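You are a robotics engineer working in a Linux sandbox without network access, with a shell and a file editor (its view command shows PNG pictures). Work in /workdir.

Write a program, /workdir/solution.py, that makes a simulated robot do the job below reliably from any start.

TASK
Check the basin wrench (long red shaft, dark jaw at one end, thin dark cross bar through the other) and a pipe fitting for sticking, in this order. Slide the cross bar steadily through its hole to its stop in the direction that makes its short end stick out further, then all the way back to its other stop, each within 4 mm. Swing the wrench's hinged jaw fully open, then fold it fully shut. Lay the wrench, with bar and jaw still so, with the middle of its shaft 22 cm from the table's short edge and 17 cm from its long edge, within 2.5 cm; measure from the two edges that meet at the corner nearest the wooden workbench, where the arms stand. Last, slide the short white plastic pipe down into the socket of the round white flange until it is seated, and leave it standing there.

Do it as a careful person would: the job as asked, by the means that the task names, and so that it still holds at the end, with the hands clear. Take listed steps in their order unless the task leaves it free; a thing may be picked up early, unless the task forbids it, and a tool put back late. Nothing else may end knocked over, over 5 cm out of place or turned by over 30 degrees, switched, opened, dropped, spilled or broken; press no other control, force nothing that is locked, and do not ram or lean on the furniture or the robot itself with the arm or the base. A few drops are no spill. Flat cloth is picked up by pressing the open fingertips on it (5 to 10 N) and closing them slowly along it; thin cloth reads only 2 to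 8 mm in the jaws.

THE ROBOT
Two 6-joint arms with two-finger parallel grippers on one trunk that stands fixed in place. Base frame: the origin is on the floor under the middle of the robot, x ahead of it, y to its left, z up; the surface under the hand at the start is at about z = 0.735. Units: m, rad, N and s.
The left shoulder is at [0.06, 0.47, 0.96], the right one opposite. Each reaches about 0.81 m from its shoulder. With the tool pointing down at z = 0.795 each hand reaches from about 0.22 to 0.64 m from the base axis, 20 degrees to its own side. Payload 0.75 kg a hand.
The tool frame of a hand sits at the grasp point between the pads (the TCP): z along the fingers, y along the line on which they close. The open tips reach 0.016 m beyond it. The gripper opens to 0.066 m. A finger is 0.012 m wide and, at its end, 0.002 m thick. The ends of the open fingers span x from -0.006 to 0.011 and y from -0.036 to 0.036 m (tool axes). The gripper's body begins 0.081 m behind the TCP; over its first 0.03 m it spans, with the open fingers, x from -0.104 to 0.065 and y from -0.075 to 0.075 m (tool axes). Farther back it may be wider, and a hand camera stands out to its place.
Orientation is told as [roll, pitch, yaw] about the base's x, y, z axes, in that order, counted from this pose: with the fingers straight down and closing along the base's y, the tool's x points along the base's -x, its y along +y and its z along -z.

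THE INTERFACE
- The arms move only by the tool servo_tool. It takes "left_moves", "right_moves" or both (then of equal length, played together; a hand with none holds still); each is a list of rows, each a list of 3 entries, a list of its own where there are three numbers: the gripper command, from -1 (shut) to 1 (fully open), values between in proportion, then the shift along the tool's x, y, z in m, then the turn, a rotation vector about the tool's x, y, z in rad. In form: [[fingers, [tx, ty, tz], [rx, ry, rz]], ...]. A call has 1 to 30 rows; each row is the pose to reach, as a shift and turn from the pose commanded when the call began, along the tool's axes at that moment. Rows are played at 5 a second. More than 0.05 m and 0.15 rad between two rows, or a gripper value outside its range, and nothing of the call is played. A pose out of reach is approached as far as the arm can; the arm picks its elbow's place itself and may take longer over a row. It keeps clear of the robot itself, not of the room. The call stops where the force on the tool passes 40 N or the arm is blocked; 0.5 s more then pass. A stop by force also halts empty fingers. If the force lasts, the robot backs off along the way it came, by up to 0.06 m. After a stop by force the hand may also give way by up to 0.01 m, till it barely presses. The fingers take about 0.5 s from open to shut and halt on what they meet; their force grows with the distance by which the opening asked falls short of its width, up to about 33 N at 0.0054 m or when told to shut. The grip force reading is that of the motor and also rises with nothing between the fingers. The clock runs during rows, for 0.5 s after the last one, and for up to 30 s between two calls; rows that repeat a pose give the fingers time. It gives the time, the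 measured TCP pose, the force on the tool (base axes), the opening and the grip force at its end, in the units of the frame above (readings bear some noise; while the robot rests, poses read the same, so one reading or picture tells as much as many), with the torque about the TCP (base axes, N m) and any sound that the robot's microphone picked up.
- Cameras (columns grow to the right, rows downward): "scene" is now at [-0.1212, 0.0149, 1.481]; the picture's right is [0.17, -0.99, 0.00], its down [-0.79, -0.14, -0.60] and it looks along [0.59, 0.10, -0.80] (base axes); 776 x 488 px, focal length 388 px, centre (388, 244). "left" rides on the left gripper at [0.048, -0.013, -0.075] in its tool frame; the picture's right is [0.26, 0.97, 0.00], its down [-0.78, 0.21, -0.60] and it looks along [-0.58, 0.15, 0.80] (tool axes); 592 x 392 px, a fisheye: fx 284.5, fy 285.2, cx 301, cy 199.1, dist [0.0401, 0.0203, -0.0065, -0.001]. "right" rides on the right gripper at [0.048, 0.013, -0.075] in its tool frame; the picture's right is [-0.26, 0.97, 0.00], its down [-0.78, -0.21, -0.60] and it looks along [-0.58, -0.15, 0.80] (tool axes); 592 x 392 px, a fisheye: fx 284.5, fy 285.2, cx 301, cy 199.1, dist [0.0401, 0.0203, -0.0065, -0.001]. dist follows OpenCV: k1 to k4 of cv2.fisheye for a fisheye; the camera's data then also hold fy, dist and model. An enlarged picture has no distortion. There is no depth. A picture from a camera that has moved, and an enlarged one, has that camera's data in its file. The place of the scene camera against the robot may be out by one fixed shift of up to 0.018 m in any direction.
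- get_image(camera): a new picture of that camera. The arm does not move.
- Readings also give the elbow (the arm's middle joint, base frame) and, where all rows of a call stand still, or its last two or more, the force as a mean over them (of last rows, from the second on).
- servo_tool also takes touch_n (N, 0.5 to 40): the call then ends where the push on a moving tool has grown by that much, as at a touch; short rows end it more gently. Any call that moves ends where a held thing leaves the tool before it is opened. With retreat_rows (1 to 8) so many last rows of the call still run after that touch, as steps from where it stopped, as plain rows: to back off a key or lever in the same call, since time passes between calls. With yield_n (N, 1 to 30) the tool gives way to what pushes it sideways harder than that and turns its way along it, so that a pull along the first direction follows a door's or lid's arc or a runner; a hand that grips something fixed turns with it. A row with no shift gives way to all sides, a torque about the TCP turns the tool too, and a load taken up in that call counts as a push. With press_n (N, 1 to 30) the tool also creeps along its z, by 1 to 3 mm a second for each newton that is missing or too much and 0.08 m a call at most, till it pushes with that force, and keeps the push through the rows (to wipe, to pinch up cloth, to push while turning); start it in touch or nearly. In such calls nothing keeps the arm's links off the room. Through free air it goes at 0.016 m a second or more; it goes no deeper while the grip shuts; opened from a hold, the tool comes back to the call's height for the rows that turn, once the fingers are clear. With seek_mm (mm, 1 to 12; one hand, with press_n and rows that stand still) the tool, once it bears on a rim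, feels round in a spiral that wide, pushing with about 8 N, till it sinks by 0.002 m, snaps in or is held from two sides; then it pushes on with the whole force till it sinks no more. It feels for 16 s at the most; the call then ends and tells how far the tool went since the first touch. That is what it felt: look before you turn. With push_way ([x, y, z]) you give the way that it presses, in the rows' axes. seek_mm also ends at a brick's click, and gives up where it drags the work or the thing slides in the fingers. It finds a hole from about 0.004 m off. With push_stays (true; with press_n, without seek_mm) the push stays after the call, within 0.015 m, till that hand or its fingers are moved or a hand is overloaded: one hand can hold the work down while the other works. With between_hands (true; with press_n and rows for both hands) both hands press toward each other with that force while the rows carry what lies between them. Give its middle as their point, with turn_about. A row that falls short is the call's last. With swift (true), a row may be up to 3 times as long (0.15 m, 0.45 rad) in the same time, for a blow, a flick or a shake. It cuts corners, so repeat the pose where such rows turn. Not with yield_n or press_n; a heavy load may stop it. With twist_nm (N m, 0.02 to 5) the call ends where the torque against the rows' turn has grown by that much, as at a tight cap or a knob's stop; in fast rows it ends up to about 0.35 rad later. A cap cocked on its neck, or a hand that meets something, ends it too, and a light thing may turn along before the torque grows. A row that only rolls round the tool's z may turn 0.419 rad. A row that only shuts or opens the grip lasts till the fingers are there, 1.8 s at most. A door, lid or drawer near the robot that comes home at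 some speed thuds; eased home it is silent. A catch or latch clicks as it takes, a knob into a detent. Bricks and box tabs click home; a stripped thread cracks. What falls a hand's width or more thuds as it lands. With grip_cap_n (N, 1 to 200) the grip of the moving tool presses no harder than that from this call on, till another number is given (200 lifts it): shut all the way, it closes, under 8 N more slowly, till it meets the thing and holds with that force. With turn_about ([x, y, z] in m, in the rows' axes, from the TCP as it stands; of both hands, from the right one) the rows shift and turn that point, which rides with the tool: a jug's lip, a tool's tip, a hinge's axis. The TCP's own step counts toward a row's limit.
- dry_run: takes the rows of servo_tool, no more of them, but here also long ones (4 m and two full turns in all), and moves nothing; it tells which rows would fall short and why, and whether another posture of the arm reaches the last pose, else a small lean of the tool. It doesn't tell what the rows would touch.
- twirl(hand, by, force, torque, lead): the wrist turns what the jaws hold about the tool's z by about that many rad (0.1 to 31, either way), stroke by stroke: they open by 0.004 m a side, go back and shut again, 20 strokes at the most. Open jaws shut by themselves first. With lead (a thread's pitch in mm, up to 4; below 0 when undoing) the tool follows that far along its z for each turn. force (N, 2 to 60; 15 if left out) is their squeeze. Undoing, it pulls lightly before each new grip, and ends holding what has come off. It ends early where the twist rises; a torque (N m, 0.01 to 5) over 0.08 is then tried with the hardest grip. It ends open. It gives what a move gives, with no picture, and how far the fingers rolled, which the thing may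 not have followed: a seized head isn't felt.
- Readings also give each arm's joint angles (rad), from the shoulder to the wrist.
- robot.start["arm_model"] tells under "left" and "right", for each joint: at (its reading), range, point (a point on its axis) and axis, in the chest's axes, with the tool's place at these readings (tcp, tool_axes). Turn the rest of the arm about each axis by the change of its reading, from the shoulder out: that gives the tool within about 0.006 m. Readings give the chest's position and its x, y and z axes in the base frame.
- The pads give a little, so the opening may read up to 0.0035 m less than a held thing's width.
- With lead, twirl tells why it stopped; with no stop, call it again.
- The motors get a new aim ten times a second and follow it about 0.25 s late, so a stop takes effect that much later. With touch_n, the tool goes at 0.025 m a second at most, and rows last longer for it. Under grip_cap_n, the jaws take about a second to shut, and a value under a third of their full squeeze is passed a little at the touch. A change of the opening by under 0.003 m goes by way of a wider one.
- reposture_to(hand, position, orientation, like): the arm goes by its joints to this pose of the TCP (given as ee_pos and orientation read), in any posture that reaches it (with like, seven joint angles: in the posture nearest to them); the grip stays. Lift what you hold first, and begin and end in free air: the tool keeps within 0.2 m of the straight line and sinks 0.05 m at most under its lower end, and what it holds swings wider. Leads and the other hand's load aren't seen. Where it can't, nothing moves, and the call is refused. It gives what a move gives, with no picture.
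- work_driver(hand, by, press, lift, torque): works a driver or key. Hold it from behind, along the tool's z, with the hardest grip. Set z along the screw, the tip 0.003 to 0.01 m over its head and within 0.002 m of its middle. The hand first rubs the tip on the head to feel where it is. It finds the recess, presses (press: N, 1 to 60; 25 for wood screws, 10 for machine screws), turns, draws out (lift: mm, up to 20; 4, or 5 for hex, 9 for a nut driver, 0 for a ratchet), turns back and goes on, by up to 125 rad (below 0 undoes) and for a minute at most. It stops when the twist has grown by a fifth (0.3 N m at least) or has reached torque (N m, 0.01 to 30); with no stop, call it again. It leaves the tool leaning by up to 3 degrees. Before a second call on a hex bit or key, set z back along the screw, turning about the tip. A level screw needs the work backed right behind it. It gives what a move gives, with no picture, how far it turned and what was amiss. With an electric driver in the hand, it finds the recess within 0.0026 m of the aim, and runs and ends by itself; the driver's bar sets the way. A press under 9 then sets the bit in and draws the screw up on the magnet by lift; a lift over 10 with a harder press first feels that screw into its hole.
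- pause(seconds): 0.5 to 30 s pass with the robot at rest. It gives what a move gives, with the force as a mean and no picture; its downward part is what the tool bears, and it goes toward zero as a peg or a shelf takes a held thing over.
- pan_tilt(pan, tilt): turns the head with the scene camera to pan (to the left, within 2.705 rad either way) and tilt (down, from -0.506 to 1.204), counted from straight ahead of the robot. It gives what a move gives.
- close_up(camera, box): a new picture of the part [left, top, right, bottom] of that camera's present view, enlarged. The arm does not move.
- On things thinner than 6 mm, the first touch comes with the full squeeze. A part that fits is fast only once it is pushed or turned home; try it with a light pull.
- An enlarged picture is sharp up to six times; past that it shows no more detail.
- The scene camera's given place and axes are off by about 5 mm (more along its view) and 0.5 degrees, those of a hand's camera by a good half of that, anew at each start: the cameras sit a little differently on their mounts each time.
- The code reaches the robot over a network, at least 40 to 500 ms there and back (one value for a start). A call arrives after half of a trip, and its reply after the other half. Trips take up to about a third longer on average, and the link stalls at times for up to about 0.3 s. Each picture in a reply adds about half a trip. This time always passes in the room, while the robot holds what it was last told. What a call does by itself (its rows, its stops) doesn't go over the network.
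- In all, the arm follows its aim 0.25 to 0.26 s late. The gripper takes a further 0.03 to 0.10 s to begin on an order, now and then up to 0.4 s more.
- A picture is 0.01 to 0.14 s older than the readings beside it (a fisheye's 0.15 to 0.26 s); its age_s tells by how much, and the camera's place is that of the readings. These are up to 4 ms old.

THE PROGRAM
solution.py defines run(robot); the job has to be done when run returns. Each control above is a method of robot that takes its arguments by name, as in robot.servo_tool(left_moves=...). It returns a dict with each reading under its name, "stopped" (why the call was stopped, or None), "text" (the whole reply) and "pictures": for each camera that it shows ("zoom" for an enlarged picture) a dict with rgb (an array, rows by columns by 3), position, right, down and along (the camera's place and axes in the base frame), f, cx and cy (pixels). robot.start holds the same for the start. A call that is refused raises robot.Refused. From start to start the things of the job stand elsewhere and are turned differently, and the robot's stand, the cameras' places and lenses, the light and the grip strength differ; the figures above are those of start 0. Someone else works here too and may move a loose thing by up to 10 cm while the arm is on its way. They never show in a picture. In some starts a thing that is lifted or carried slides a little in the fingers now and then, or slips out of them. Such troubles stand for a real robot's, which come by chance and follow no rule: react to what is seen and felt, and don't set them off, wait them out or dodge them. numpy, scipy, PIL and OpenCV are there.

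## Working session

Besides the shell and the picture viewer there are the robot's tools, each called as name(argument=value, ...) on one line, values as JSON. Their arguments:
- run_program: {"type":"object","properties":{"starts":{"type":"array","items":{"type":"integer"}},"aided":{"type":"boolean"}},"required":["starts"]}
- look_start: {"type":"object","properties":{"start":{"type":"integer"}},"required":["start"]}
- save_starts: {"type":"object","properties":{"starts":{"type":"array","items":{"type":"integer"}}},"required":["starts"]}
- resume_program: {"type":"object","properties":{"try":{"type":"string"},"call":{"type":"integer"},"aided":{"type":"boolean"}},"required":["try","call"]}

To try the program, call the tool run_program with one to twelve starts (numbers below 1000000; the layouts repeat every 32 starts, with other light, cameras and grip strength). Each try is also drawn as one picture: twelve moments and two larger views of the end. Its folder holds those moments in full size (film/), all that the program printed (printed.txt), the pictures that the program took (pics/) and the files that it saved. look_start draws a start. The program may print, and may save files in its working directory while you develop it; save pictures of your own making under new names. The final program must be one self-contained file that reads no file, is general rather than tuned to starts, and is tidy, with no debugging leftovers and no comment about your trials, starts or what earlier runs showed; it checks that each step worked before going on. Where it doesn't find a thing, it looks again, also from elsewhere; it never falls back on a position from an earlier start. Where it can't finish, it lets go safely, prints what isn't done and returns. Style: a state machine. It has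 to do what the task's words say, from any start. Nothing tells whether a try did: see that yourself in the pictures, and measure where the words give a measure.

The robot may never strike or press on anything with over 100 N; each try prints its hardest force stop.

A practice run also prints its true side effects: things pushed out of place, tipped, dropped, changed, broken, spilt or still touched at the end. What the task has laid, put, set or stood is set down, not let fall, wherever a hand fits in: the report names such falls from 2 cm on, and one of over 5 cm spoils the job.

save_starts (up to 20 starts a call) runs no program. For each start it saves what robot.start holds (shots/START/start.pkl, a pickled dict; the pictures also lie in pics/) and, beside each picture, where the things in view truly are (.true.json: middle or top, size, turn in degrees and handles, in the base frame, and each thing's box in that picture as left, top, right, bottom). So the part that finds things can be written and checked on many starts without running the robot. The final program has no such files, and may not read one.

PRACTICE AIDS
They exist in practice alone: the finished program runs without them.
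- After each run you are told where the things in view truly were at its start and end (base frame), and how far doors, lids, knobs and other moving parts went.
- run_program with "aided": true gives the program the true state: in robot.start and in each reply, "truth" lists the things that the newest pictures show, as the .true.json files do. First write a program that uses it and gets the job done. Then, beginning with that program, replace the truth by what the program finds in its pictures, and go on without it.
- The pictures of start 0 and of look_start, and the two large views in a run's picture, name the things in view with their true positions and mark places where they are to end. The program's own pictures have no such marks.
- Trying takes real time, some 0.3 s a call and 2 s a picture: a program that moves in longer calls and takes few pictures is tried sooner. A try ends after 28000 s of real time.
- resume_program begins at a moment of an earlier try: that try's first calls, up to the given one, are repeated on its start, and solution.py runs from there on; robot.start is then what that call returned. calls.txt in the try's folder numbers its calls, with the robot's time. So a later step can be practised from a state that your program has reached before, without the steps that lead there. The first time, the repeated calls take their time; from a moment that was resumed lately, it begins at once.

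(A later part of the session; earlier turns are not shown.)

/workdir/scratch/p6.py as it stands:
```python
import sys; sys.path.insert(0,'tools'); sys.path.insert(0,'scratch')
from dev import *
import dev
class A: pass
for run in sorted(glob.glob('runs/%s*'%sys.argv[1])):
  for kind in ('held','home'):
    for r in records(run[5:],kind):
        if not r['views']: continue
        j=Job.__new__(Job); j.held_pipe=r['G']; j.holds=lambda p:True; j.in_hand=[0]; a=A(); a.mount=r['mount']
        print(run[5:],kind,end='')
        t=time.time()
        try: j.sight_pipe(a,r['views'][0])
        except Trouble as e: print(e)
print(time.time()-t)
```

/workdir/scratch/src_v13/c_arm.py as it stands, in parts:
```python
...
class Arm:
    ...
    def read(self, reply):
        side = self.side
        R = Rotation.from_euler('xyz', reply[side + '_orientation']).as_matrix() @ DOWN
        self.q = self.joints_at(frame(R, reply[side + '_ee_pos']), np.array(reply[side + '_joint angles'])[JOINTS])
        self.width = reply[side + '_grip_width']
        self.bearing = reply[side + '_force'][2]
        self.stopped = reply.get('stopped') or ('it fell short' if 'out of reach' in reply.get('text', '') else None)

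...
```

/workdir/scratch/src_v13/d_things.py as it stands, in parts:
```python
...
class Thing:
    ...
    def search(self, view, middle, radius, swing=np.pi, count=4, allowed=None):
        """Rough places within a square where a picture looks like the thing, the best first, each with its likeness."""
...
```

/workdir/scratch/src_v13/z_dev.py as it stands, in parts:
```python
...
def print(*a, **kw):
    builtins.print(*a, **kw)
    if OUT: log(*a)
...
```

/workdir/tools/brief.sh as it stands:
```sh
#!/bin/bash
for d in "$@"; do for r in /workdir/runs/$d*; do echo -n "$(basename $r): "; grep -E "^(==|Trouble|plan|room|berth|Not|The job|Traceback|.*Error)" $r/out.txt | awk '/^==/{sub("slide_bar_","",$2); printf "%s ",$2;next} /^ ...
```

run_program(starts=[440,441,442,443,444,445,446,447,448,449,450,451], aided=true)

```text
start 440: the program ran to its end; ended at 377 s after 191 calls; force stops 0; side effects: none; picture: runs/072_start440/film.png
truly, at the start (base frame, m): wrench cross bar middle [0.318, 0.072, 0.744], slid to 0.008 (shut 0.0, open 0.03); wrench jaw middle [0.537, 0.238, 0.746], turned to 0.1 degrees (shut 0.0, open 60.0); basin wrench middle [0.429, 0.143, 0.745], turned 46.0 degrees; white pipe stub middle [0.451, -0.12, 0.746], turned -146.0 degrees; socket flange middle [0.46, 0.031, 0.751], turned -84.0 degrees; bagged supply tube middle [0.379, 0.251, 0.745], turned 43.0 degrees; large roller wheel middle [0.537, 0.104, 0.747], turned to 0.7 degrees (shut 0.0, open 360.0); brad box middle [0.604, 0.317, 0.746], turned 108.0 degrees; spline roller middle [0.625, 0.099, 0.747], turned -3.0 degrees; solder spool middle [0.681, 0.29, 0.756], turned 5.0 degrees; torpedo level middle [0.683, 0.198, 0.747], turned 136.0 degrees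; rubber eraser block middle [0.552, -0.177, 0.747], turned 35.0 degrees; midget wrench pouch middle [0.622, 0.021, 0.738], turned 44.0 degrees; large screwdriver middle [0.639, 0.158, 0.748], turned 153.0 degrees; rubber stopper middle [0.574, -0.202, 0.746], turned 45.0 degrees
truly, at the end (base frame, m): wrench cross bar middle [0.32, -0.053, 0.744], slid to 0.0001 (shut 0.0, open 0.03); wrench jaw middle [0.501, 0.157, 0.746], turned to 0.0 degrees (shut 0.0, open 60.0); basin wrench middle [0.417, 0.039, 0.745], turned 60.0 degrees; white pipe stub middle [0.494, 0.042, 0.796], turned 141.0 degrees; socket flange middle [0.494, 0.042, 0.751], turned -85.0 degrees; bagged supply tube middle [0.379, 0.251, 0.745], turned 43.0 degrees
truly, parts that move: wrench cross bar slides from 0 (shut) to 30 (open) mm: 8 at the start, -0 to 30 on the way, 0.1 at the end; wrench jaw turns from 0 (shut) to 60 (open) degrees: 0.1 at the start, -0 to 60 on the way, 0 at the end; large roller wheel turns from 0 (shut) to 360 (open) degrees: 0.7 at the start, 0.7 to 0.7 on the way, 0.7 at the end; small roller wheel turns from 0 (shut) to 360 (open) degrees: 0.4 at the start, 0.4 to 0.4 on the way, 0.4 at the end
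The job is done.

start 441: the program ran to its end; ended at 340 s after 169 calls; force stops 0; side effects: none; picture: runs/072_start441/film.png
truly, at the start (base frame, m): wrench cross bar middle [0.267, 0.056, 0.744], slid to 0.008 (shut 0.0, open 0.03); wrench jaw middle [0.486, 0.222, 0.746], turned to 0.2 degrees (shut 0.0, open 60.0); basin wrench middle [0.377, 0.127, 0.745], turned 46.0 degrees; white pipe stub middle [0.403, -0.055, 0.746], turned 77.0 degrees; socket flange middle [0.511, 0.027, 0.751], turned -45.0 degrees; bagged supply tube middle [0.379, 0.251, 0.745], turned 43.0 degrees; large roller wheel middle [0.537, 0.104, 0.747], turned to 0.7 degrees (shut 0.0, open 360.0); brad box middle [0.604, 0.318, 0.746], turned 108.0 degrees; square key middle [0.58, -0.175, 0.742], turned -56.0 degrees; rubber stopper middle [0.574, -0.202, 0.746], turned 45.0 degrees; carpenter pencil middle [0.604, -0.139, 0.741], turned 27.0 degrees; midget wrench pouch middle [0.622, 0.021, 0.738], turned 44.0 degrees; steel coupler middle [0.604, -0.176, 0.744], turned 45.0 degrees; solder spool middle [0.681, 0.29, 0.756], turned 5.0 degrees; large socket middle [0.637, -0.143, 0.748], turned 45.0 degrees; spline roller middle [0.625, 0.1, 0.747], turned -3.0 degrees
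truly, at the end (base frame, m): wrench cross bar middle [0.298, -0.03, 0.744], slid to 0.0 (shut 0.0, open 0.03); wrench jaw middle [0.508, 0.15, 0.746], turned to -0.0 degrees (shut 0.0, open 60.0); basin wrench middle [0.408, 0.046, 0.745], turned 52.0 degrees; folding table top [0.778, -0.141, 0.735], turned -45.0 degrees; white pipe stub middle [0.513, 0.026, 0.796], turned 63.0 degrees; socket flange middle [0.513, 0.026, 0.751], turned -45.0 degrees; bagged supply tube middle [0.379, 0.251, 0.745], turned 43.0 degrees
truly, parts that move: wrench cross bar slides from 0 (shut) to 30 (open) mm: 8 at the start, -0 to 30 on the way, 0 at the end; wrench jaw turns from 0 (shut) to 60 (open) degrees: 0.2 at the start, -0 to 60 on the way, -0 at the end; large roller wheel turns from 0 (shut) to 360 (open) degrees: 0.7 at the start, 0.7 to 0.7 on the way, 0.7 at the end; small roller wheel turns from 0 (shut) to 360 (open) degrees: 0.4 at the start, 0.4 to 0.4 on the way, 0.4 at the end
Trouble: the basin wrench is not where it was
The job is done.

start 442: the program ran to its end; ended at 473 s after 217 calls; force stops 0; side effects: none; picture: runs/072_start442/film.png
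truly, at the start (base frame, m): wrench cross bar middle [0.27, -0.003, 0.744], slid to 0.008 (shut 0.0, open 0.03); wrench jaw middle [0.489, 0.164, 0.746], turned to 0.2 degrees (shut 0.0, open 60.0); basin wrench middle [0.381, 0.068, 0.745], turned 46.0 degrees; white pipe stub middle [0.4, -0.071, 0.746], turned -3.0 degrees; socket flange middle [0.481, 0.016, 0.751], turned 45.0 degrees; bagged supply tube middle [0.379, 0.251, 0.745], turned 43.0 degrees; large roller wheel middle [0.537, 0.104, 0.747], turned to 0.7 degrees (shut 0.0, open 360.0); brad box middle [0.604, 0.317, 0.746], turned 108.0 degrees; spline roller middle [0.625, 0.099, 0.747], turned -3.0 degrees; solder spool middle [0.681, 0.29, 0.756], turned 5.0 degrees; torpedo level middle [0.683, 0.198, 0.747], turned 136.0 degrees; rubber eraser block middle [0.552, -0.177, 0.747], turned 35.0 degrees; large screwdriver middle [0.639, 0.158, 0.748], turned 153.0 degrees; square key middle [0.58, -0.175, 0.742], turned -56.0 degrees; rubber stopper middle [0.574, -0.202, 0.746], turned 45.0 degrees; midget wrench pouch middle [0.622, 0.021, 0.738], turned 44.0 degrees
truly, at the end (base frame, m): wrench cross bar middle [0.4, -0.096, 0.744], slid to 0.0005 (shut 0.0, open 0.03); wrench jaw middle [0.406, 0.181, 0.746], turned to -0.0 degrees (shut 0.0, open 60.0); basin wrench middle [0.417, 0.037, 0.745], turned 99.0 degrees; white pipe stub middle [0.48, 0.017, 0.796], turned -39.0 degrees; socket flange middle [0.48, 0.017, 0.751], turned 46.0 degrees; bagged supply tube middle [0.379, 0.251, 0.745], turned 43.0 degrees
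truly, parts that move: wrench cross bar slides from 0 (shut) to 30 (open) mm: 8 at the start, -0 to 30 on the way, 0.5 at the end; wrench jaw turns from 0 (shut) to 60 (open) degrees: 0.2 at the start, -0 to 60 on the way, -0 at the end; large roller wheel turns from 0 (shut) to 360 (open) degrees: 0.7 at the start, 0.7 to 0.7 on the way, 0.7 at the end; small roller wheel turns from 0 (shut) to 360 (open) degrees: 0.4 at the start, 0.4 to 0.4 on the way, 0.4 at the end; left tool box latch turns from 0 (shut) to 100 (open) degrees: 84 at the start, 84 to 84 on the way, 84 at the end
Trouble: the left arm was stopped: stopped in row 1 (left hand): the held thing left the tool; the commanded pose is now the measured one
The job is done.

start 443: the program ran to its end; ended at 418 s after 177 calls; force stops 0; side effects: none; picture: runs/072_start443/film.png
truly, at the start (base frame, m): wrench cross bar middle [0.305, 0.022, 0.744], slid to 0.008 (shut 0.0, open 0.03); wrench jaw middle [0.524, 0.189, 0.746], turned to 0.2 degrees (shut 0.0, open 60.0); basin wrench middle [0.416, 0.094, 0.745], turned 46.0 degrees; white pipe stub middle [0.422, -0.142, 0.746], turned 41.0 degrees; socket flange middle [0.489, -0.041, 0.751], turned 138.0 degrees; bagged supply tube middle [0.379, 0.251, 0.745], turned 43.0 degrees; large roller wheel middle [0.537, 0.104, 0.747], turned to 0.7 degrees (shut 0.0, open 360.0); brad box middle [0.604, 0.317, 0.746], turned 108.0 degrees; rubber stopper middle [0.574, -0.202, 0.746], turned 45.0 degrees; steel coupler middle [0.604, -0.177, 0.744], turned 45.0 degrees; rubber washer middle [0.623, -0.156, 0.74], turned 45.0 degrees; spline roller middle [0.625, 0.099, 0.747], turned -3.0 degrees; midget wrench pouch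 middle [0.622, 0.021, 0.738], turned 44.0 degrees; solder spool middle [0.681, 0.29, 0.756], turned 5.0 degrees; large socket middle [0.636, -0.143, 0.748], turned 45.0 degrees; torpedo level middle [0.683, 0.198, 0.747], turned 136.0 degrees
truly, at the end (base frame, m): wrench cross bar middle [0.315, -0.048, 0.744], slid to 0.0003 (shut 0.0, open 0.03); wrench jaw middle [0.497, 0.161, 0.746], turned to -0.0 degrees (shut 0.0, open 60.0); basin wrench middle [0.413, 0.044, 0.745], turned 60.0 degrees; folding table top [0.778, -0.141, 0.735], turned -45.0 degrees; white pipe stub middle [0.488, -0.039, 0.796], turned -79.0 degrees; socket flange middle [0.488, -0.039, 0.751], turned 137.0 degrees; bagged supply tube middle [0.379, 0.251, 0.745], turned 43.0 degrees
truly, parts that move: wrench cross bar slides from 0 (shut) to 30 (open) mm: 8 at the start, -0 to 30 on the way, 0.3 at the end; wrench jaw turns from 0 (shut) to 60 (open) degrees: 0.2 at the start, -0 to 60 on the way, -0 at the end; large roller wheel turns from 0 (shut) to 360 (open) degrees: 0.7 at the start, 0.7 to 0.7 on the way, 0.7 at the end; small roller wheel turns from 0 (shut) to 360 (open) degrees: 0.4 at the start, 0.4 to 0.4 on the way, 0.4 at the end; left tool box latch turns from 0 (shut) to 100 (open) degrees: 84 at the start, 84 to 84 on the way, 84 at the end
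The job is done.

start 444: the program ran to its end; ended at 321 s after 136 calls; force stops 0; side effects: none; picture: runs/072_start444/film.png
truly, at the start (base frame, m): wrench cross bar middle [0.298, 0.47, 0.744], slid to 0.008 (shut 0.0, open 0.03); wrench jaw middle [0.571, 0.433, 0.746], turned to 0.2 degrees (shut 0.0, open 60.0); basin wrench middle [0.426, 0.442, 0.745], turned 1.0 degrees; folding table top [0.55, -0.05, 0.735], turned -90.0 degrees; white pipe stub middle [0.297, 0.299, 0.746], turned -49.0 degrees; socket flange middle [0.461, 0.283, 0.751], turned -166.0 degrees; rubber stopper middle [0.363, 0.051, 0.746], turned 0.0 degrees; rubber eraser block middle [0.365, 0.084, 0.747], turned -10.0 degrees; square key middle [0.386, 0.066, 0.742], turned -101.0 degrees; steel coupler middle [0.402, 0.048, 0.744], turned 0.0 degrees; green cap middle [0.374, -0.069, 0.744], turned 0.0 degrees; wooden dowel middle [0.392, -0.041, 0.741], turned -2.0 degrees; dark nut middle [0.398, 0.067, 0.741], turned 0.0 degrees; brass slug middle [0.414, 0.065, 0.741], turned 0.0 degrees; pocket screwdriver middle [0.433, -0.057, 0.744], turned -4.0 degrees; rubber washer middle [0.43, 0.05, 0.74], turned 0.0 degrees
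truly, at the end (base frame, m): wrench cross bar middle [0.3, 0.382, 0.744], slid to 0.0 (shut 0.0, open 0.03); wrench jaw middle [0.574, 0.342, 0.746], turned to -0.0 degrees (shut 0.0, open 60.0); basin wrench middle [0.429, 0.349, 0.745], turned 2.0 degrees; folding table top [0.55, -0.05, 0.735], turned -90.0 degrees; white pipe stub middle [0.46, 0.28, 0.796], turned 84.0 degrees; socket flange middle [0.46, 0.28, 0.751], turned -167.0 degrees; right tool box latch middle [0.307, -0.53, 0.924], turned to 84.0 degrees (shut 0.0, open 100.0); braided connector middle [0.427, -0.444, 0.816], turned -90.0 degrees; copper pipe middle [0.449, -0.469, 0.803], turned 4.0 degrees; oil tin cap middle [0.442, -0.59, 0.787], turned 100.0 degrees; hand cleaner jar middle [0.486, -0.522, 0.791], turned 119.0 degrees; tool box middle [0.477, -0.382, 0.834], turned -90.0 degrees; cutting oil tin middle [0.477, -0.584, 0.787], turned 100.0 degrees; ferrule pack middle [0.467, -0.424, 0.801], turned -102.0 degrees; primer can cap middle [0.556, -0.495, 0.856], turned 0.0 degrees; brass plug middle [0.461, -0.489, 0.77], turned 0.0 degrees
truly, parts that move: wrench cross bar slides from 0 (shut) to 30 (open) mm: 8 at the start, -0 to 30 on the way, 0 at the end; wrench jaw turns from 0 (shut) to 60 (open) degrees: 0.2 at the start, 0 to 60 on the way, -0 at the end; left tool box latch turns from 0 (shut) to 100 (open) degrees: 84 at the start, 84 to 84 on the way, 84 at the end; right tool box latch turns from 0 (shut) to 100 (open) degrees: 84 at the start, 84 to 84 on the way, 84 at the end; large roller wheel turns from 0 (shut) to 360 (open) degrees: 0.7 at the start, 0.7 to 0.7 on the way, 0.7 at the end; small roller wheel turns from 0 (shut) to 360 (open) degrees: 0.4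 at the start, 0.4 to 0.4 on the way, 0.4 at the end
The job is done.

start 445: the program ran to its end; ended at 390 s after 184 calls; force stops 0; side effects: none; picture: runs/072_start445/film.png
truly, at the start (base frame, m): wrench cross bar middle [0.251, 0.031, 0.744], slid to 0.008 (shut 0.0, open 0.03); wrench jaw middle [0.47, 0.198, 0.746], turned to 0.2 degrees (shut 0.0, open 60.0); basin wrench middle [0.362, 0.103, 0.745], turned 46.0 degrees; white pipe stub middle [0.355, -0.075, 0.746], turned 178.0 degrees; socket flange middle [0.462, 0.016, 0.751], turned 108.0 degrees; bagged supply tube middle [0.379, 0.251, 0.745], turned 43.0 degrees; brad box middle [0.604, 0.317, 0.746], turned 108.0 degrees; large roller wheel middle [0.537, 0.104, 0.747], turned to 0.7 degrees (shut 0.0, open 360.0); solder spool middle [0.681, 0.29, 0.756], turned 5.0 degrees; rubber stopper middle [0.574, -0.202, 0.746], turned 45.0 degrees; torpedo level middle [0.683, 0.198, 0.747], turned 136.0 degrees; spline roller middle [0.625, 0.099, 0.747], turned -3.0 degrees; steel coupler middle [0.604, -0.177, 0.744], turned 45.0 degrees; midget wrench pouch middle [0.622, 0.021, 0.738], turned 44.0 degrees; rubber washer middle [0.623, -0.156, 0.74], turned 45.0 degrees; large socket middle [0.636, -0.143, 0.748], turned 45.0 degrees
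truly, at the end (base frame, m): wrench cross bar middle [0.302, -0.034, 0.744], slid to 0.0008 (shut 0.0, open 0.03); wrench jaw middle [0.506, 0.153, 0.746], turned to 0.0 degrees (shut 0.0, open 60.0); basin wrench middle [0.409, 0.046, 0.745], turned 53.0 degrees; folding table top [0.778, -0.141, 0.735], turned -45.0 degrees; white pipe stub middle [0.467, 0.018, 0.796], turned 83.0 degrees; socket flange middle [0.467, 0.018, 0.751], turned 107.0 degrees; bagged supply tube middle [0.379, 0.251, 0.745], turned 43.0 degrees
truly, parts that move: wrench cross bar slides from 0 (shut) to 30 (open) mm: 8 at the start, -0 to 30 on the way, 0.8 at the end; wrench jaw turns from 0 (shut) to 60 (open) degrees: 0.2 at the start, -0 to 60 on the way, 0 at the end; large roller wheel turns from 0 (shut) to 360 (open) degrees: 0.7 at the start, 0.7 to 0.7 on the way, 0.7 at the end; small roller wheel turns from 0 (shut) to 360 (open) degrees: 0.4 at the start, 0.4 to 0.4 on the way, 0.4 at the end; left tool box latch turns from 0 (shut) to 100 (open) degrees: 84 at the start, 84 to 84 on the way, 84 at the end
The job is done.

start 446: the program ran to its end; ended at 349 s after 165 calls; force stops 0; side effects: none; picture: runs/072_start446/film.png
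truly, at the start (base frame, m): wrench cross bar middle [0.245, 0.032, 0.744], slid to 0.008 (shut 0.0, open 0.03); wrench jaw middle [0.464, 0.199, 0.746], turned to 0.2 degrees (shut 0.0, open 60.0); basin wrench middle [0.355, 0.104, 0.745], turned 46.0 degrees; white pipe stub middle [0.382, -0.068, 0.746], turned 14.0 degrees; socket flange middle [0.476, 0.062, 0.751], turned -45.0 degrees; bagged supply tube middle [0.344, 0.286, 0.745], turned 43.0 degrees; brad box middle [0.569, 0.353, 0.746], turned 108.0 degrees; large roller wheel middle [0.501, 0.14, 0.747], turned to 0.7 degrees (shut 0.0, open 360.0); rubber eraser block middle [0.517, -0.142, 0.747], turned 35.0 degrees; solder spool middle [0.645, 0.325, 0.756], turned 5.0 degrees; torpedo level middle [0.647, 0.234, 0.747], turned 136.0 degrees; spline roller middle [0.59, 0.135, 0.747], turned -3.0 degrees; square key middle [0.544, -0.14, 0.742], turned -56.0 degrees; rubber stopper middle [0.539, -0.167, 0.746], turned 45.0 degrees; large screwdriver middle [0.604, 0.193, 0.748], turned 153.0 degrees; carpenter pencil middle [0.569, -0.103, 0.741], turned 27.0 degrees
truly, at the end (base frame, m): wrench cross bar middle [0.274, -0.01, 0.744], slid to 0.0001 (shut 0.0, open 0.03); wrench jaw middle [0.471, 0.183, 0.746], turned to -0.0 degrees (shut 0.0, open 60.0); basin wrench middle [0.379, 0.073, 0.745], turned 55.0 degrees; white pipe stub middle [0.48, 0.066, 0.796], turned -60.0 degrees; socket flange middle [0.48, 0.066, 0.751], turned -47.0 degrees; bagged supply tube middle [0.344, 0.286, 0.745], turned 43.0 degrees; left tool box latch middle [0.701, -0.408, 0.924], turned to 84.0 degrees (shut 0.0, open 100.0)
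truly, parts that move: wrench cross bar slides from 0 (shut) to 30 (open) mm: 8 at the start, -0 to 29.9 on the way, 0.1 at the end; wrench jaw turns from 0 (shut) to 60 (open) degrees: 0.2 at the start, -0 to 60 on the way, -0 at the end; large roller wheel turns from 0 (shut) to 360 (open) degrees: 0.7 at the start, 0.7 to 0.7 on the way, 0.7 at the end; left tool box latch turns from 0 (shut) to 100 (open) degrees: 84 at the start, 84 to 84 on the way, 84 at the end; small roller wheel turns from 0 (shut) to 360 (open) degrees: 0.4 at the start, 0.4 to 0.4 on the way, 0.4 at the end
The job is done.

start 447: the program ran to its end; ended at 418 s after 202 calls; force stops 0; side effects: none; picture: runs/072_start447/film.png
truly, at the start (base frame, m): wrench cross bar middle [0.284, 0.058, 0.744], slid to 0.008 (shut 0.0, open 0.03); wrench jaw middle [0.503, 0.225, 0.746], turned to 0.2 degrees (shut 0.0, open 60.0); basin wrench middle [0.395, 0.129, 0.745], turned 46.0 degrees; white pipe stub middle [0.494, -0.069, 0.746], turned -35.0 degrees; socket flange middle [0.511, 0.027, 0.751], turned -45.0 degrees; rubber eraser block middle [0.552, -0.177, 0.747], turned 35.0 degrees; bagged supply tube middle [0.379, 0.251, 0.745], turned 43.0 degrees; square key middle [0.58, -0.175, 0.742], turned -56.0 degrees; brad box middle [0.604, 0.318, 0.746], turned 108.0 degrees; rubber stopper middle [0.574, -0.202, 0.746], turned 45.0 degrees; large roller wheel middle [0.537, 0.104, 0.747], turned to 0.7 degrees (shut 0.0, open 360.0); dark nut middle [0.588, -0.165, 0.741], turned 45.0 degrees; carpenter pencil middle [0.604, -0.139, 0.741], turned 27.0 degrees; brass slug middle [0.6, -0.156, 0.741], turned 45.0 degrees; steel coupler middle [0.604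, -0.176, 0.744], turned 45.0 degrees; rubber washer middle [0.623, -0.155, 0.74], turned 45.0 degrees
truly, at the end (base frame, m): wrench cross bar middle [0.312, -0.041, 0.744], slid to 0.0001 (shut 0.0, open 0.03); wrench jaw middle [0.508, 0.155, 0.746], turned to 0.0 degrees (shut 0.0, open 60.0); basin wrench middle [0.416, 0.043, 0.745], turned 56.0 degrees; folding table top [0.778, -0.141, 0.735], turned -45.0 degrees; white pipe stub middle [0.513, 0.022, 0.796], turned -151.0 degrees; socket flange middle [0.512, 0.022, 0.751], turned -43.0 degrees; bagged supply tube middle [0.379, 0.251, 0.745], turned 43.0 degrees
truly, parts that move: wrench cross bar slides from 0 (shut) to 30 (open) mm: 8 at the start, -0 to 30 on the way, 0.1 at the end; wrench jaw turns from 0 (shut) to 60 (open) degrees: 0.2 at the start, -0 to 60 on the way, 0 at the end; large roller wheel turns from 0 (shut) to 360 (open) degrees: 0.7 at the start, 0.7 to 0.7 on the way, 0.7 at the end; small roller wheel turns from 0 (shut) to 360 (open) degrees: 0.4 at the start, 0.4 to 0.4 on the way, 0.4 at the end
Trouble: the basin wrench is not where it was
The job is done.

start 448: the program ran to its end; ended at 471 s after 230 calls; force stops 0; side effects: none; picture: runs/072_start448/film.png
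truly, at the start (base frame, m): wrench cross bar middle [0.262, -0.024, 0.744], slid to 0.008 (shut 0.0, open 0.03); wrench jaw middle [0.481, 0.143, 0.746], turned to 0.2 degrees (shut 0.0, open 60.0); basin wrench middle [0.373, 0.048, 0.745], turned 46.0 degrees; white pipe stub middle [0.425, -0.033, 0.746], turned -32.0 degrees; socket flange middle [0.511, 0.027, 0.751], turned -45.0 degrees; rubber eraser block middle [0.552, -0.177, 0.747], turned 35.0 degrees; square key middle [0.58, -0.175, 0.742], turned -56.0 degrees; rubber stopper middle [0.574, -0.202, 0.746], turned 45.0 degrees; dark nut middle [0.588, -0.165, 0.741], turned 45.0 degrees; brass slug middle [0.6, -0.156, 0.741], turned 45.0 degrees; carpenter pencil middle [0.604, -0.139, 0.741], turned 27.0 degrees; steel coupler middle [0.604, -0.176, 0.744], turned 45.0 degrees; rubber washer middle [0.623, -0.155, 0.74], turned 45.0 degrees; large socket middle [0.637, -0.143, 0.748], turned 45.0 degrees; bagged supply tube middle [0.379, 0.251, 0.745], turned 43.0 degrees; large roller wheel middle [0.537, 0.104, 0.747], turned to 0.7 degrees (shut 0.0, open 360.0)
truly, at the end (base frame, m): wrench cross bar middle [0.437, -0.093, 0.744], slid to 0.0 (shut 0.0, open 0.03); wrench jaw middle [0.365, 0.174, 0.746], turned to 0.9 degrees (shut 0.0, open 60.0); basin wrench middle [0.416, 0.039, 0.745], turned 116.0 degrees; white pipe stub middle [0.511, 0.025, 0.796], turned -106.0 degrees; socket flange middle [0.511, 0.025, 0.751], turned -45.0 degrees; bagged supply tube middle [0.378, 0.252, 0.745], turned 43.0 degrees
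truly, parts that move: wrench cross bar slides from 0 (shut) to 30 (open) mm: 8 at the start, -0 to 30 on the way, 0 at the end; wrench jaw turns from 0 (shut) to 60 (open) degrees: 0.2 at the start, -0 to 60 on the way, 0.9 at the end; large roller wheel turns from 0 (shut) to 360 (open) degrees: 0.7 at the start, 0.7 to 0.7 on the way, 0.7 at the end; small roller wheel turns from 0 (shut) to 360 (open) degrees: 0.4 at the start, 0.4 to 0.4 on the way, 0.4 at the end
Trouble: the fingers missed the basin wrench
The job is done.

start 449: the program ran to its end; ended at 438 s after 213 calls; force stops 0; side effects: none; picture: runs/072_start449/film.png
truly, at the start (base frame, m): wrench cross bar middle [0.243, 0.091, 0.744], slid to 0.008 (shut 0.0, open 0.03); wrench jaw middle [0.462, 0.258, 0.746], turned to 0.2 degrees (shut 0.0, open 60.0); basin wrench middle [0.353, 0.162, 0.745], turned 46.0 degrees; white pipe stub middle [0.358, -0.076, 0.746], turned 89.0 degrees; socket flange middle [0.419, 0.059, 0.751], turned 163.0 degrees; bagged supply tube middle [0.344, 0.286, 0.745], turned 43.0 degrees; brad box middle [0.569, 0.353, 0.746], turned 108.0 degrees; large roller wheel middle [0.501, 0.14, 0.747], turned to 0.7 degrees (shut 0.0, open 360.0); solder spool middle [0.645, 0.325, 0.756], turned 5.0 degrees; spline roller middle [0.59, 0.135, 0.747], turned -3.0 degrees; torpedo level middle [0.647, 0.234, 0.747], turned 136.0 degrees; rubber eraser block middle [0.517, -0.142, 0.747], turned 35.0 degrees; square key middle [0.544, -0.14, 0.742], turned -56.0 degrees; large screwdriver middle [0.604, 0.193, 0.748], turned 153.0 degrees; rubber stopper middle [0.539, -0.167, 0.746], turned 45.0 degrees; carpenter pencil middle [0.569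, -0.104, 0.741], turned 27.0 degrees
truly, at the end (base frame, m): wrench cross bar middle [0.271, -0.001, 0.744], slid to 0.0 (shut 0.0, open 0.03); wrench jaw middle [0.477, 0.184, 0.746], turned to -0.0 degrees (shut 0.0, open 60.0); basin wrench middle [0.38, 0.078, 0.745], turned 53.0 degrees; white pipe stub middle [0.442, 0.052, 0.796], turned 64.0 degrees; socket flange middle [0.442, 0.052, 0.751], turned 162.0 degrees; bagged supply tube middle [0.344, 0.286, 0.745], turned 43.0 degrees; left tool box latch middle [0.701, -0.408, 0.924], turned to 84.0 degrees (shut 0.0, open 100.0)
truly, parts that move: wrench cross bar slides from 0 (shut) to 30 (open) mm: 8 at the start, -0 to 30 on the way, 0 at the end; wrench jaw turns from 0 (shut) to 60 (open) degrees: 0.2 at the start, -0 to 60 on the way, -0 at the end; large roller wheel turns from 0 (shut) to 360 (open) degrees: 0.7 at the start, 0.7 to 0.7 on the way, 0.7 at the end; left tool box latch turns from 0 (shut) to 100 (open) degrees: 84 at the start, 84 to 84 on the way, 84 at the end; small roller wheel turns from 0 (shut) to 360 (open) degrees: 0.4 at the start, 0.4 to 0.4 on the way, 0.4 at the end
Trouble: the basin wrench is not where it was
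The job is done.

start 450: the program ran to its end; ended at 394 s after 199 calls; force stops 0; side effects: none; picture: runs/072_start450/film.png
truly, at the start (base frame, m): wrench cross bar middle [0.25, 0.102, 0.744], slid to 0.008 (shut 0.0, open 0.03); wrench jaw middle [0.469, 0.269, 0.746], turned to 0.2 degrees (shut 0.0, open 60.0); basin wrench middle [0.36, 0.174, 0.745], turned 46.0 degrees; white pipe stub middle [0.423, -0.058, 0.746], turned -161.0 degrees; socket flange middle [0.419, 0.078, 0.751], turned -48.0 degrees; bagged supply tube middle [0.344, 0.286, 0.745], turned 43.0 degrees; rubber eraser block middle [0.517, -0.142, 0.747], turned 35.0 degrees; large roller wheel middle [0.501, 0.14, 0.747], turned to 0.7 degrees (shut 0.0, open 360.0); square key middle [0.544, -0.14, 0.742], turned -56.0 degrees; dark nut middle [0.552, -0.13, 0.741], turned 45.0 degrees; rubber stopper middle [0.539, -0.167, 0.746], turned 45.0 degrees; carpenter pencil middle [0.569, -0.104, 0.741], turned 27.0 degrees; brass slug middle [0.565, -0.121, 0.741], turned 45.0 degrees; steel coupler middle [0.569, -0.141, 0.744], turned 45.0 degrees; midget wrench pouch middle [0.587, 0.056, 0.738], turned 44.0 degrees; rubber washer middle [0.587, -0.12, 0.74], turned 45.0 degrees
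truly, at the end (base frame, m): wrench cross bar middle [0.279, -0.012, 0.744], slid to 0.0005 (shut 0.0, open 0.03); wrench jaw middle [0.456, 0.201, 0.746], turned to 0.1 degrees (shut 0.0, open 60.0); basin wrench middle [0.375, 0.082, 0.745], turned 61.0 degrees; folding table top [0.742, -0.106, 0.735], turned -45.0 degrees; white pipe stub middle [0.441, 0.067, 0.796], turned 110.0 degrees; socket flange middle [0.441, 0.067, 0.751], turned -48.0 degrees; bagged supply tube middle [0.344, 0.286, 0.745], turned 43.0 degrees; left tool box latch middle [0.701, -0.408, 0.924], turned to 84.0 degrees (shut 0.0, open 100.0)
truly, parts that move: wrench cross bar slides from 0 (shut) to 30 (open) mm: 8 at the start, -0 to 30 on the way, 0.5 at the end; wrench jaw turns from 0 (shut) to 60 (open) degrees: 0.2 at the start, 0 to 60 on the way, 0.1 at the end; large roller wheel turns from 0 (shut) to 360 (open) degrees: 0.7 at the start, 0.7 to 0.7 on the way, 0.7 at the end; left tool box latch turns from 0 (shut) to 100 (open) degrees: 84 at the start, 84 to 84 on the way, 84 at the end; small roller wheel turns from 0 (shut) to 360 (open) degrees: 0.4 at the start, 0.4 to 0.4 on the way, 0.4 at the end
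The job is done.

start 451: the program ran to its end; ended at 406 s after 197 calls; force stops 0; side effects: none; picture: runs/072_start451/film.png
truly, at the start (base frame, m): wrench cross bar middle [0.299, 0.085, 0.745], slid to 0.008 (shut 0.0, open 0.03); wrench jaw middle [0.518, 0.252, 0.746], turned to 0.2 degrees (shut 0.0, open 60.0); basin wrench middle [0.41, 0.157, 0.745], turned 46.0 degrees; white pipe stub middle [0.429, -0.155, 0.746], turned 11.0 degrees; socket flange middle [0.436, 0.045, 0.751], turned 44.0 degrees; bagged supply tube middle [0.379, 0.251, 0.745], turned 43.0 degrees; brad box middle [0.604, 0.318, 0.746], turned 108.0 degrees; rubber stopper middle [0.574, -0.202, 0.746], turned 45.0 degrees; solder spool middle [0.681, 0.29, 0.756], turned 5.0 degrees; steel coupler middle [0.604, -0.176, 0.744], turned 45.0 degrees; midget wrench pouch middle [0.622, 0.021, 0.738], turned 44.0 degrees; rubber washer middle [0.623, -0.155, 0.74], turned 45.0 degrees; large socket middle [0.637, -0.143, 0.748], turned 45.0 degrees; spline roller middle [0.625, 0.099, 0.747], turned -3.0 degrees; torpedo level middle [0.683, 0.199, 0.747], turned 136.0 degrees
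truly, at the end (base frame, m): wrench cross bar middle [0.406, -0.096, 0.744], slid to 0.0006 (shut 0.0, open 0.03); wrench jaw middle [0.376, 0.179, 0.746], turned to 0.4 degrees (shut 0.0, open 60.0); basin wrench middle [0.406, 0.037, 0.745], turned 107.0 degrees; white pipe stub middle [0.47, 0.067, 0.796], turned -54.0 degrees; socket flange middle [0.47, 0.066, 0.751], turned 45.0 degrees; bagged supply tube middle [0.378, 0.253, 0.745], turned 42.0 degrees
truly, parts that move: wrench cross bar slides from 0 (shut) to 30 (open) mm: 8 at the start, 0.4 to 30 on the way, 0.6 at the end; wrench jaw turns from 0 (shut) to 60 (open) degrees: 0.2 at the start, -0 to 60 on the way, 0.4 at the end; large roller wheel turns from 0 (shut) to 360 (open) degrees: 0.8 at the start, 0.8 to 0.8 on the way, 0.8 at the end; small roller wheel turns from 0 (shut) to 360 (open) degrees: 0.1 at the start, 0.1 to 0.1 on the way, 0.1 at the end; left tool box latch turns from 0 (shut) to 100 (open) degrees: 84 at the start, 84 to 84 on the way, 84 at the end
The job is done.
```

```bash
cd /workdir && tools/brief.sh 072_ | cut -c1-420; grep -B7 -A3 "fingers missed" runs/072_start448/out.txt | cut -c1-200; python3 scratch/p6.py 072_
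```

```text
072_start440:  out [room 5.66] (b 0.0l) (b 0.13l) back (b 0.14l) swing_jaw (b 0.0l) lay_wrench [berth 1.95] (f 0.45l) (b 0.33l) check_wrench survey seat_pipe (w 1.69r) find_socket enter_socket push_home check_all <The job is done.> 
072_start441:  out (b 0.15l) <Trouble: the basin wrench is not where it was> recover survey out (b 0.31r) back (b 0.31r) swing_jaw (b 0.0l) lay_wrench [berth 1.27] (b 0.25l) check_wrench survey seat_pipe (w 0.88l) find_socket enter_socket push_home check_all <The job is done.> 
072_start442:  out [room 2.12] (b 1.01l) (b 0.07r) back (b 0.14r) swing_jaw (b 1.39l) lay_wrench [berth 2.31] (w 0.15r) (b 0.37l) check_wrench survey seat_pipe (w 0.46l) <Trouble: the left arm was stopped: stopped in row 1 (left hand): the held thing left the tool; the commanded p> recover survey seat_pipe (w 0.88r) find_socket enter_socket push_home check_all <The job is done.> 
072_start443:  out (b 0.45r) back (b 1.27r) swing_jaw [room 12.01] (b 1.03l) (b 0.0l) lay_wrench [berth 0.66] (b 0.32l) check_wrench survey seat_pipe (w 1.8r) find_socket enter_socket push_home check_all <The job is done.> 
072_start444:  out (b 0.1l) back (b 0.1l) swing_jaw (b 0.17l) lay_wrench [berth 1.47] (b 0.0l) check_wrench survey seat_pipe (w 1.58l) find_socket enter_socket push_home check_all <The job is done.> 
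072_start445:  out (b 0.06r) back (b 0.11r) swing_jaw (b 0.0l) lay_wrench [berth 2.42] (w 0.09r) (b 1.47l) check_wrench survey seat_pipe (w 0.49r) find_socket enter_socket push_home check_all <The job is done.> 
072_start446:  out (b 0.1r) back (b 0.2r) swing_jaw (b 0.31l) lay_wrench [berth 1.3] (b 0.0l) check_wrench survey seat_pipe (w 0.85r) find_socket enter_socket push_home check_all <The job is done.> 
072_start447:  out (b 0.82l) <Trouble: the basin wrench is not where it was> recover survey out (b 0.11r) out (b 0.0r) out (b 0.09r) back (b 0.0r) swing_jaw (b 0.1l) lay_wrench [berth 0.58] (b 0.35l) check_wrench survey seat_pipe (w 1.99l) find_socket enter_socket push_home check_all <The job is done.> 
072_start448:  out (b 0.94r) back (b 0.76r) back (b 0.47r) swing_jaw (b 0.59l) <Trouble: the fingers missed the basin wrench> recover survey swing_jaw [room 1.93] (b 0.0l) (b 0.0l) lay_wrench [berth 2.18] (w 0.38l) (b 0.19l) check_wrench survey seat_pipe (w 0.44l) find_socket enter_socket push_home check_all <The job is done.> 
072_start449:  out (b 0.7l) back (b 0.4l) swing_jaw [room 2.23] (b 0.0l) (b 0.0l) <Trouble: the basin wrench is not where it was> recover survey swing_jaw (b 0.0l) lay_wrench [berth 2.4] (f 0.23l) (b 0.11l) check_wrench survey seat_pipe (w 0.49l) find_socket enter_socket push_home check_all <The job is done.> 
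072_start450:  out [room 2.35] (b 0.0l) (b 0.05l) back (b 0.04l) swing_jaw (b 0.06l) lay_wrench [berth 2.0] (f 0.19l) (b 0.03l) check_wrench survey seat_pipe (w 0.71r) find_socket enter_socket push_home check_all <The job is done.> 
072_start451:  out [room 4.12] (b 0.0l) (b 0.29l) back (b 0.26l) swing_jaw (b 0.0l) lay_wrench [berth 3.27] (f 0.23l) (b 0.25l) check_wrench survey seat_pipe (w 1.08r) find_socket enter_socket push_home check_all <The job is done.> 
plan basin wrench 2 0.59 left [36. 46. 80.  2. 43. -8.]
   track basin wrench [(0.33, 0.64, [-1.0, -1.0, 0.0, 2.0])]
   parts [0.5, 0.0, 0.8] [ 0.1  0.1  0.   1.8 10.   8.4] slide 5.0 jaw -1.6 -1.6 0.81
   down [-1.9  1.9 -2.3  7.7  9.8  1.9]
   down [ 1.7 -0.8  1.  -0.8 -2.9  1.2]
   down [ 1.   0.1 -0.7 -0.5  0.9 -0.7]
   held 0.0001 [ 0.3  0.5 -2.  -0.7  3.9 -3.2] W 404,120,745 y48 t0 | 0.0001 | -0.0 | P 425,-33,746 y-32 t0 | F 511,27,751 y-45 t0
Trouble: the fingers missed the basin wrench
== recover W 404,120,745 y48 t0 | 0.0001 | -0.0 | P 425,-33,746 y-32 t0 | F 511,27,751 y-45 t0
== survey W 404,120,745 y48 t0 | 0.0001 | -0.0 | P 425,-33,746 y-32 t0 | F 511,27,751 y-45 t0
   track basin wrench [(0.01, 0.27, [-14.0, 18.0, 0.0, 10.0])]
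072_start440 held   pipe [-0.  -0.1  1.2 -5.3 -6. ] 0.74
072_start440 home   pipe [ 0.1  0.4 -0.3  8.3  3.3] 0.75
072_start441 held   pipe [ -2.1  -0.5   1.5   5.  -12.7] 0.98
072_start441 home   pipe [ 0.4  0.4 -1.2 21.5  2.8] 0.97
072_start442 held   pipe [ 1.1 -0.3 -0.1  0.   0.8] 0.97
072_start442 home   pipe [ 0.1 -0.3 -0.1  0.   2.4] 0.89
072_start443 held   pipe [ 0.6  0.5  0.6  8.5 -4.7] 0.96
072_start443 home   pipe [  0.7  -0.8  -1.3  26.8 -23. ] 0.91
072_start444 held   pipe [-1.1  0.   0.3 21.1 -1.6] 0.91
072_start444 home   pipe [ 0.3  0.7 -0.5  0.   9.1] 0.91
072_start445 held   pipe [-0.2 -0.2  0.9  8.9 -1.2] 0.96
072_start445 home   pipe [ 0.1 -0.4 -0.2  0.  -3.6] 0.86
072_start446 held   pipe [ -0.4  -0.3   1.1   9.6 -14.6] 0.94
072_start446 home   pipe [  0.3  -0.5  -0.4   0.  -13. ] 0.93
072_start447 held   pipe [-2.2 -0.1  1.  12.2  4.8] 0.98
072_start447 home   pipe [ 0.2  0.3 -0.3  3.  10.3] 0.88
072_start448 held   pipe [ 1.   0.2  1.3  0.  -3.6] 0.96
072_start448 home   pipe [-0.1  0.5  0.   0.   3.2] 0.94
072_start449 held   pipe [-2.1 -0.2 -0.2 16.2 -2.9] 0.98
072_start449 home   pipe [ 0.6  0.9 -1.6 25.5 14.5] 0.93
072_start450 held   pipe [ -1.7  -0.4  -0.3  13.3 -10.1] 0.96
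072_start450 home   pipe [  0.4  -0.7  -0.4   0.  -12.4] 0.84
072_start451 held   pipe [-3.2  0.2  1.   5.7 15.6] 0.96
072_start451 home   pipe [ 0.2 -0.1 -0.1  0.   7.7] 0.89
1.082491159439087
```

```bash
cd /workdir && sed -n '/== recover/,/== swing_jaw/p' runs/072_start447/out.txt | grep -v "down\|find" | cut -c1-170 | tail -42; sed -n '/== slide_bar_back/,/== swing_jaw/p' runs/072_start448/out.txt | grep -v "down\|find" | cut -c1-170 | head -24; grep -c "^== slide_bar" runs/06[578]_*/out.txt runs/05[4578]_*/out.txt | awk -F: '{print $2}' | sort | uniq -c
```

```text
   track basin wrench [(0.36, 0.72, [-0.0, 0.0, 0.0, 1.0])]
   parts [0.64, 0.65, 0.87] [ 0.1  0.1  0.   1.   0.4 11.4] slide 8.3 jaw 1.5 0.8 0.89
   track flange [(0.69, 0.93, [-0.0, 0.0, 0.0, 0.0])]
   track white pipe [(0.33, 0.83, [-0.0, 0.0, 0.0, 1.0])]
== slide_bar_out W 365,66,745 y44 t0 | 0.008 | 0.5 | P 494,-69,746 y-35 t0 | F 511,27,751 y-45 t0
plan basin wrench 1 0.11 right [ 62.  44.  83.   0.  52. 101.]
   track basin wrench [(0.27, 0.69, [-2.0, -0.0, 0.0, -2.0])]
   parts [0.56, 0.8, 0.0] [  0.1   0.1   0.    1.4   0.2 100. ] slide 8.2 jaw 0.8 0.8 0.0
   held 0.0092 [ 0.9 -0.5  0.1  2.4  3.  -0.2] W 366,66,745 y44 t0 | 0.0078 | 0.1 | P 494,-69,746 y-35 t0 | F 511,27,751 y-45 t0
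   press 8.5
   stroke [-2.   7.4  0.  25.9 -4.9  4.5] 0.0092 W 371,64,745 y47 t0 | 0.0214 | 0.1 | P 494,-69,746 y-35 t0 | F 511,27,751 y-45 t0
   track basin wrench [(0.26, 0.63, [6.0, -2.0, 0.0, 48.0])]
   parts [0.54, 0.81, 0.0] [  0.1   0.1   0.    1.3   0.3 100. ] slide 17.6 jaw 0.8 0.8 0.0
== slide_bar_out W 371,64,745 y47 t0 | 0.0216 | 0.1 | P 494,-69,746 y-35 t0 | F 511,27,751 y-45 t0
plan basin wrench 1 0.0 right [60. 44. 84.  0. 52. 96.]
   track basin wrench [(0.4, 0.68, [0.0, 0.0, 0.0, -0.0])]
   parts [0.53, 0.82, 0.0] [  0.1   0.1   0.    1.4   0.3 100. ] slide 22.0 jaw 0.8 0.8 0.0
   held 0.009 [-0.7 -0.3 -0.3  0.6  2.3  1.6] W 371,64,745 y47 t0 | 0.0215 | -0.0 | P 494,-69,746 y-35 t0 | F 511,27,751 y-45 t0
   press 8.4
   stroke [-1.7  7.1  0.3 22.2 -6.   0.1] 0.0089 W 376,64,745 y49 t0 | 0.0269 | 0.1 | P 494,-69,746 y-35 t0 | F 511,27,751 y-45 t0
   track basin wrench [(0.22, 0.62, [5.0, 0.0, 0.0, 35.0])]
   parts [0.49, 0.72, 0.0] [  0.1   0.1   0.    1.4   0.3 100. ] slide 27.5 jaw 0.8 0.8 0.0
== slide_bar_out W 376,64,745 y49 t0 | 0.0269 | 0.1 | P 494,-69,746 y-35 t0 | F 511,27,751 y-45 t0
plan basin wrench 1 0.09 right [ 62.  45.  83. -11.  54. 102.]
   track basin wrench [(0.33, 0.7, [1.0, -0.0, 0.0, -3.0])]
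   parts [0.57, 0.83, 0.0] [  0.1   0.1   0.    1.3   0.2 100. ] slide 27.7 jaw 0.8 0.8 0.0
   held 0.0088 [ 0.8  0.1  0.2 -1.8  2.1 -1.9] W 377,64,745 y49 t0 | 0.0265 | 0.8 | P 494,-69,746 y-35 t0 | F 511,27,751 y-45 t0
   press 8.5
   stroke [-0.3  5.7  0.1 15.  -6.5  4.2] 0.0088 W 380,65,745 y50 t0 | 0.03 | 0.7 | P 494,-69,746 y-35 t0 | F 511,27,751 y-45 t0
   track basin wrench [(0.44, 0.71, [4.0, 1.0, 0.0, 28.0])]
   parts [0.57, 0.83, 0.0] [  0.1   0.1   0.    1.2   0.2 100. ] slide 30.9 jaw 0.8 0.8 0.0
== slide_bar_back W 380,65,745 y50 t0 | 0.03 | 0.7 | P 494,-69,746 y-35 t0 | F 511,27,751 y-45 t0
plan basin wrench 1 0.0 right [57. 45. 82.  0. 53. 90.]
   track basin wrench [(0.38, 0.66, [-1.0, 0.0, 0.0, 3.0])]
   parts [0.51, 0.78, 0.0] [  0.1   0.1   0.    1.4   0.2 100. ] slide 30.5 jaw 0.8 0.8 0.0
   touch [5.4, 5.3, 5.1] 8.9
   held 0.0087 [-0.2 -0.3  2.5 -2.8 -1.4  6.2] W 380,65,745 y50 t0 | 0.0298 | 0.6 | P 494,-69,746 y-35 t0 | F 511,27,751 y-45 t0
   press 8.6
   stroke [  8.1  -1.   -1.7   7.   -7.2 -13.2] 0.0087 W 381,70,746 y49 t3 | -0.0 | 0.1 | P 494,-69,746 y-35 t0 | F 511,27,751 y-45 t0
   track basin wrench [(0.33, 0.71, [2.0, 6.0, 0.0, -21.0])]
   parts [0.52, 0.89, 0.0] [  0.1   0.1   0.    1.5   0.3 100. ] slide 0.2 jaw 0.8 0.8 0.0
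== swing_jaw W 381,71,745 y49 t0 | 0.0 | 0.0 | P 494,-69,746 y-35 t0 | F 511,27,751 y-45 t0
== slide_bar_back W 378,49,745 y48 t0 | 0.03 | 0.9 | P 425,-33,746 y-32 t0 | F 511,27,751 y-45 t0
plan basin wrench 1 0.76 right [56. 43. 85.  0. 52. 91.]
   track basin wrench [(0.32, 0.68, [-1.0, -1.0, 0.0, 3.0])]
   parts [0.51, 0.82, 0.0] [  0.1   0.1   0.    1.4   0.2 100. ] slide 30.2 jaw -0.5 -0.5 0.0
   held 0.009 [-1.1  0.4 -1.2 -1.9  1.4 -1.6] W 378,49,745 y48 t0 | 0.03 | 0.9 | P 425,-33,746 y-32 t0 | F 511,27,751 y-45 t0
   press 7.8
   stroke [ 12.1  -4.1  -0.    3.  -14.2 -12.5] 0.009 W 380,55,745 y48 t0 | 0.0038 | 0.9 | P 425,-33,746 y-32 t0 | F 511,27,751 y-45 t0
   track basin wrench [(0.32, 0.73, [3.0, 6.0, 0.0, -8.0])]
   parts [0.55, 0.89, 0.0] [  0.1   0.1   0.    1.4   0.2 100. ] slide 3.7 jaw -0.5 -0.5 0.0
== slide_bar_back W 380,55,745 y48 t0 | 0.0035 | 0.9 | P 425,-33,746 y-32 t0 | F 511,27,751 y-45 t0
plan basin wrench 1 0.47 right [59. 45. 82.  0. 53. 95.]
   track basin wrench [(0.42, 0.73, [-0.0, -0.0, 0.0, 1.0])]
   parts [0.56, 0.88, 0.0] [  0.1   0.1   0.    1.5   0.2 100. ] slide 3.8 jaw -0.5 -0.5 0.0
   held 0.0091 [-0.2  0.2 -0.3 -2.   6.5 -1.7] W 381,56,745 y48 t0 | 0.0033 | 0.6 | P 425,-33,746 y-32 t0 | F 511,27,751 y-45 t0
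   press 8.2
   stroke [  8.3  -2.3  -1.    2.4 -10.6  -4.3] 0.0091 W 382,60,746 y47 t3 | -0.0 | -0.0 | P 425,-33,746 y-32 t0 | F 511,27,751 y-45 t0
   track basin wrench [(0.34, 0.72, [1.0, 6.0, 0.0, -9.0])]
   parts [0.57, 0.86, 0.0] [  0.1   0.1   0.    1.4   0.2 100. ] slide 0.3 jaw -0.5 -0.5 0.0
== swing_jaw W 381,61,745 y47 t0 | 0.0001 | -0.0 | P 425,-33,746 y-32 t0 | F 511,27,751 y-45 t0
     57 2
      7 3
      3 4
```

```bash
cd /workdir && cat > scratch/p7.py <<'EOF'
import glob,re,numpy as np
rows=[]
for f in sorted(glob.glob('runs/06[3578]_*/out.txt')+glob.glob('runs/05[4578]_*/out.txt')+glob.glob('runs/07[2-9]_*/out.txt')):
    txt=open(f).read()
    blocks=re.split(r'^plan ',txt,flags=re.M)[1:]
    touches={'left':[0,0],'right':[0,0]}
    for b in blocks:
        side='left' if ' left ' in b.split('\n')[0] else 'right'
        if '   held' in b and not b.startswith('flange'): touches[side][1]+=1; touches[side][0]+='   touch' in b
    for b in blocks:
        m=re.search(r'held \S+ \[(.*?)\] W (\S+) y(\S+) t(\S+) \| (\S+) .*\n   press.*\n   stroke \[(.*?)\] (\S+) W (\S+) y(\S+) t(\S+) \| (\S+) ',b)
        if not m: continue
        side='left' if ' left ' in b.split('\n')[0] else 'right'
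        s0,s1=float(m[5].strip('?')),float(m[11].strip('?'))
        g=np.array(m[6].split(),float); h=np.array(m[1].split(),float)
        out=s1>s0
        short=(0.03-s1) if out else s1
        rows.append((f[5:17],side,out,s0,s1,short,h[2],g[2],'   touch' in b,touches[side],m[10],b.split('\n')[0][15:]))
for r in rows:
    if r[5]>0.0012: print(*r)
ok=[r for r in rows if r[5]<=0.0012]; print(len(ok), np.mean([r[9][0]>0 for r in ok]), np.mean([r[1]=='right' for r in ok]))
for out in (True,False): print(out, np.percentile([r[7]-r[6] for r in ok if r[2]==out],[5,25,50,75,95]), [round(r[7]-r[6],1) for r in rows if r[5]>0.0012 and r[2]==out])
EOF
python3 scratch/p7.py | sed 's/np.float64//g' | cut -c1-200
```

```text
055_start232 right True 0.008 0.0275 0.0024999999999999988 -1.8 0.1 False [0, 4] 0 0.0 right [59. 47. 77.  0. 56. 96.]
058_start258 left False 0.03 0.03 0.03 -0.2 -1.5 False [0, 7] 2 0.08 left [56. 48. 74.  0. 58. 32.]
065_start310 right False 0.0298 0.0017 0.0017 -2.3 0.1 False [0, 4] 0 0.22 right [58. 50. 70. 10. 59. 90.]
067_start420 left False 0.03 0.03 0.03 -0.8 -1.6 False [1, 7] 2 0.05 left [  56.   48.   76.   -0.   56. -150.]
072_start447 right True 0.0078 0.0214 0.0086 0.1 0.0 False [1, 4] 0 0.11 right [ 62.  44.  83.   0.  52. 101.]
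072_start447 right True 0.0215 0.0269 0.0030999999999999986 -0.3 0.3 False [1, 4] 0 0.0 right [60. 44. 84.  0. 52. 96.]
072_start448 right False 0.03 0.0038 0.0038 -1.2 -0.0 False [0, 3] 0 0.76 right [56. 43. 85.  0. 52. 91.]
166 0.0963855421686747 0.6265060240963856
True [-3.6   -2.3   -1.     0.175  1.675] [(1.9), (-0.1), (0.6)]
False [-2.4   -1.05  -0.35   0.625  1.605] [(-1.3), (2.4), (-0.8), (1.2)]
```

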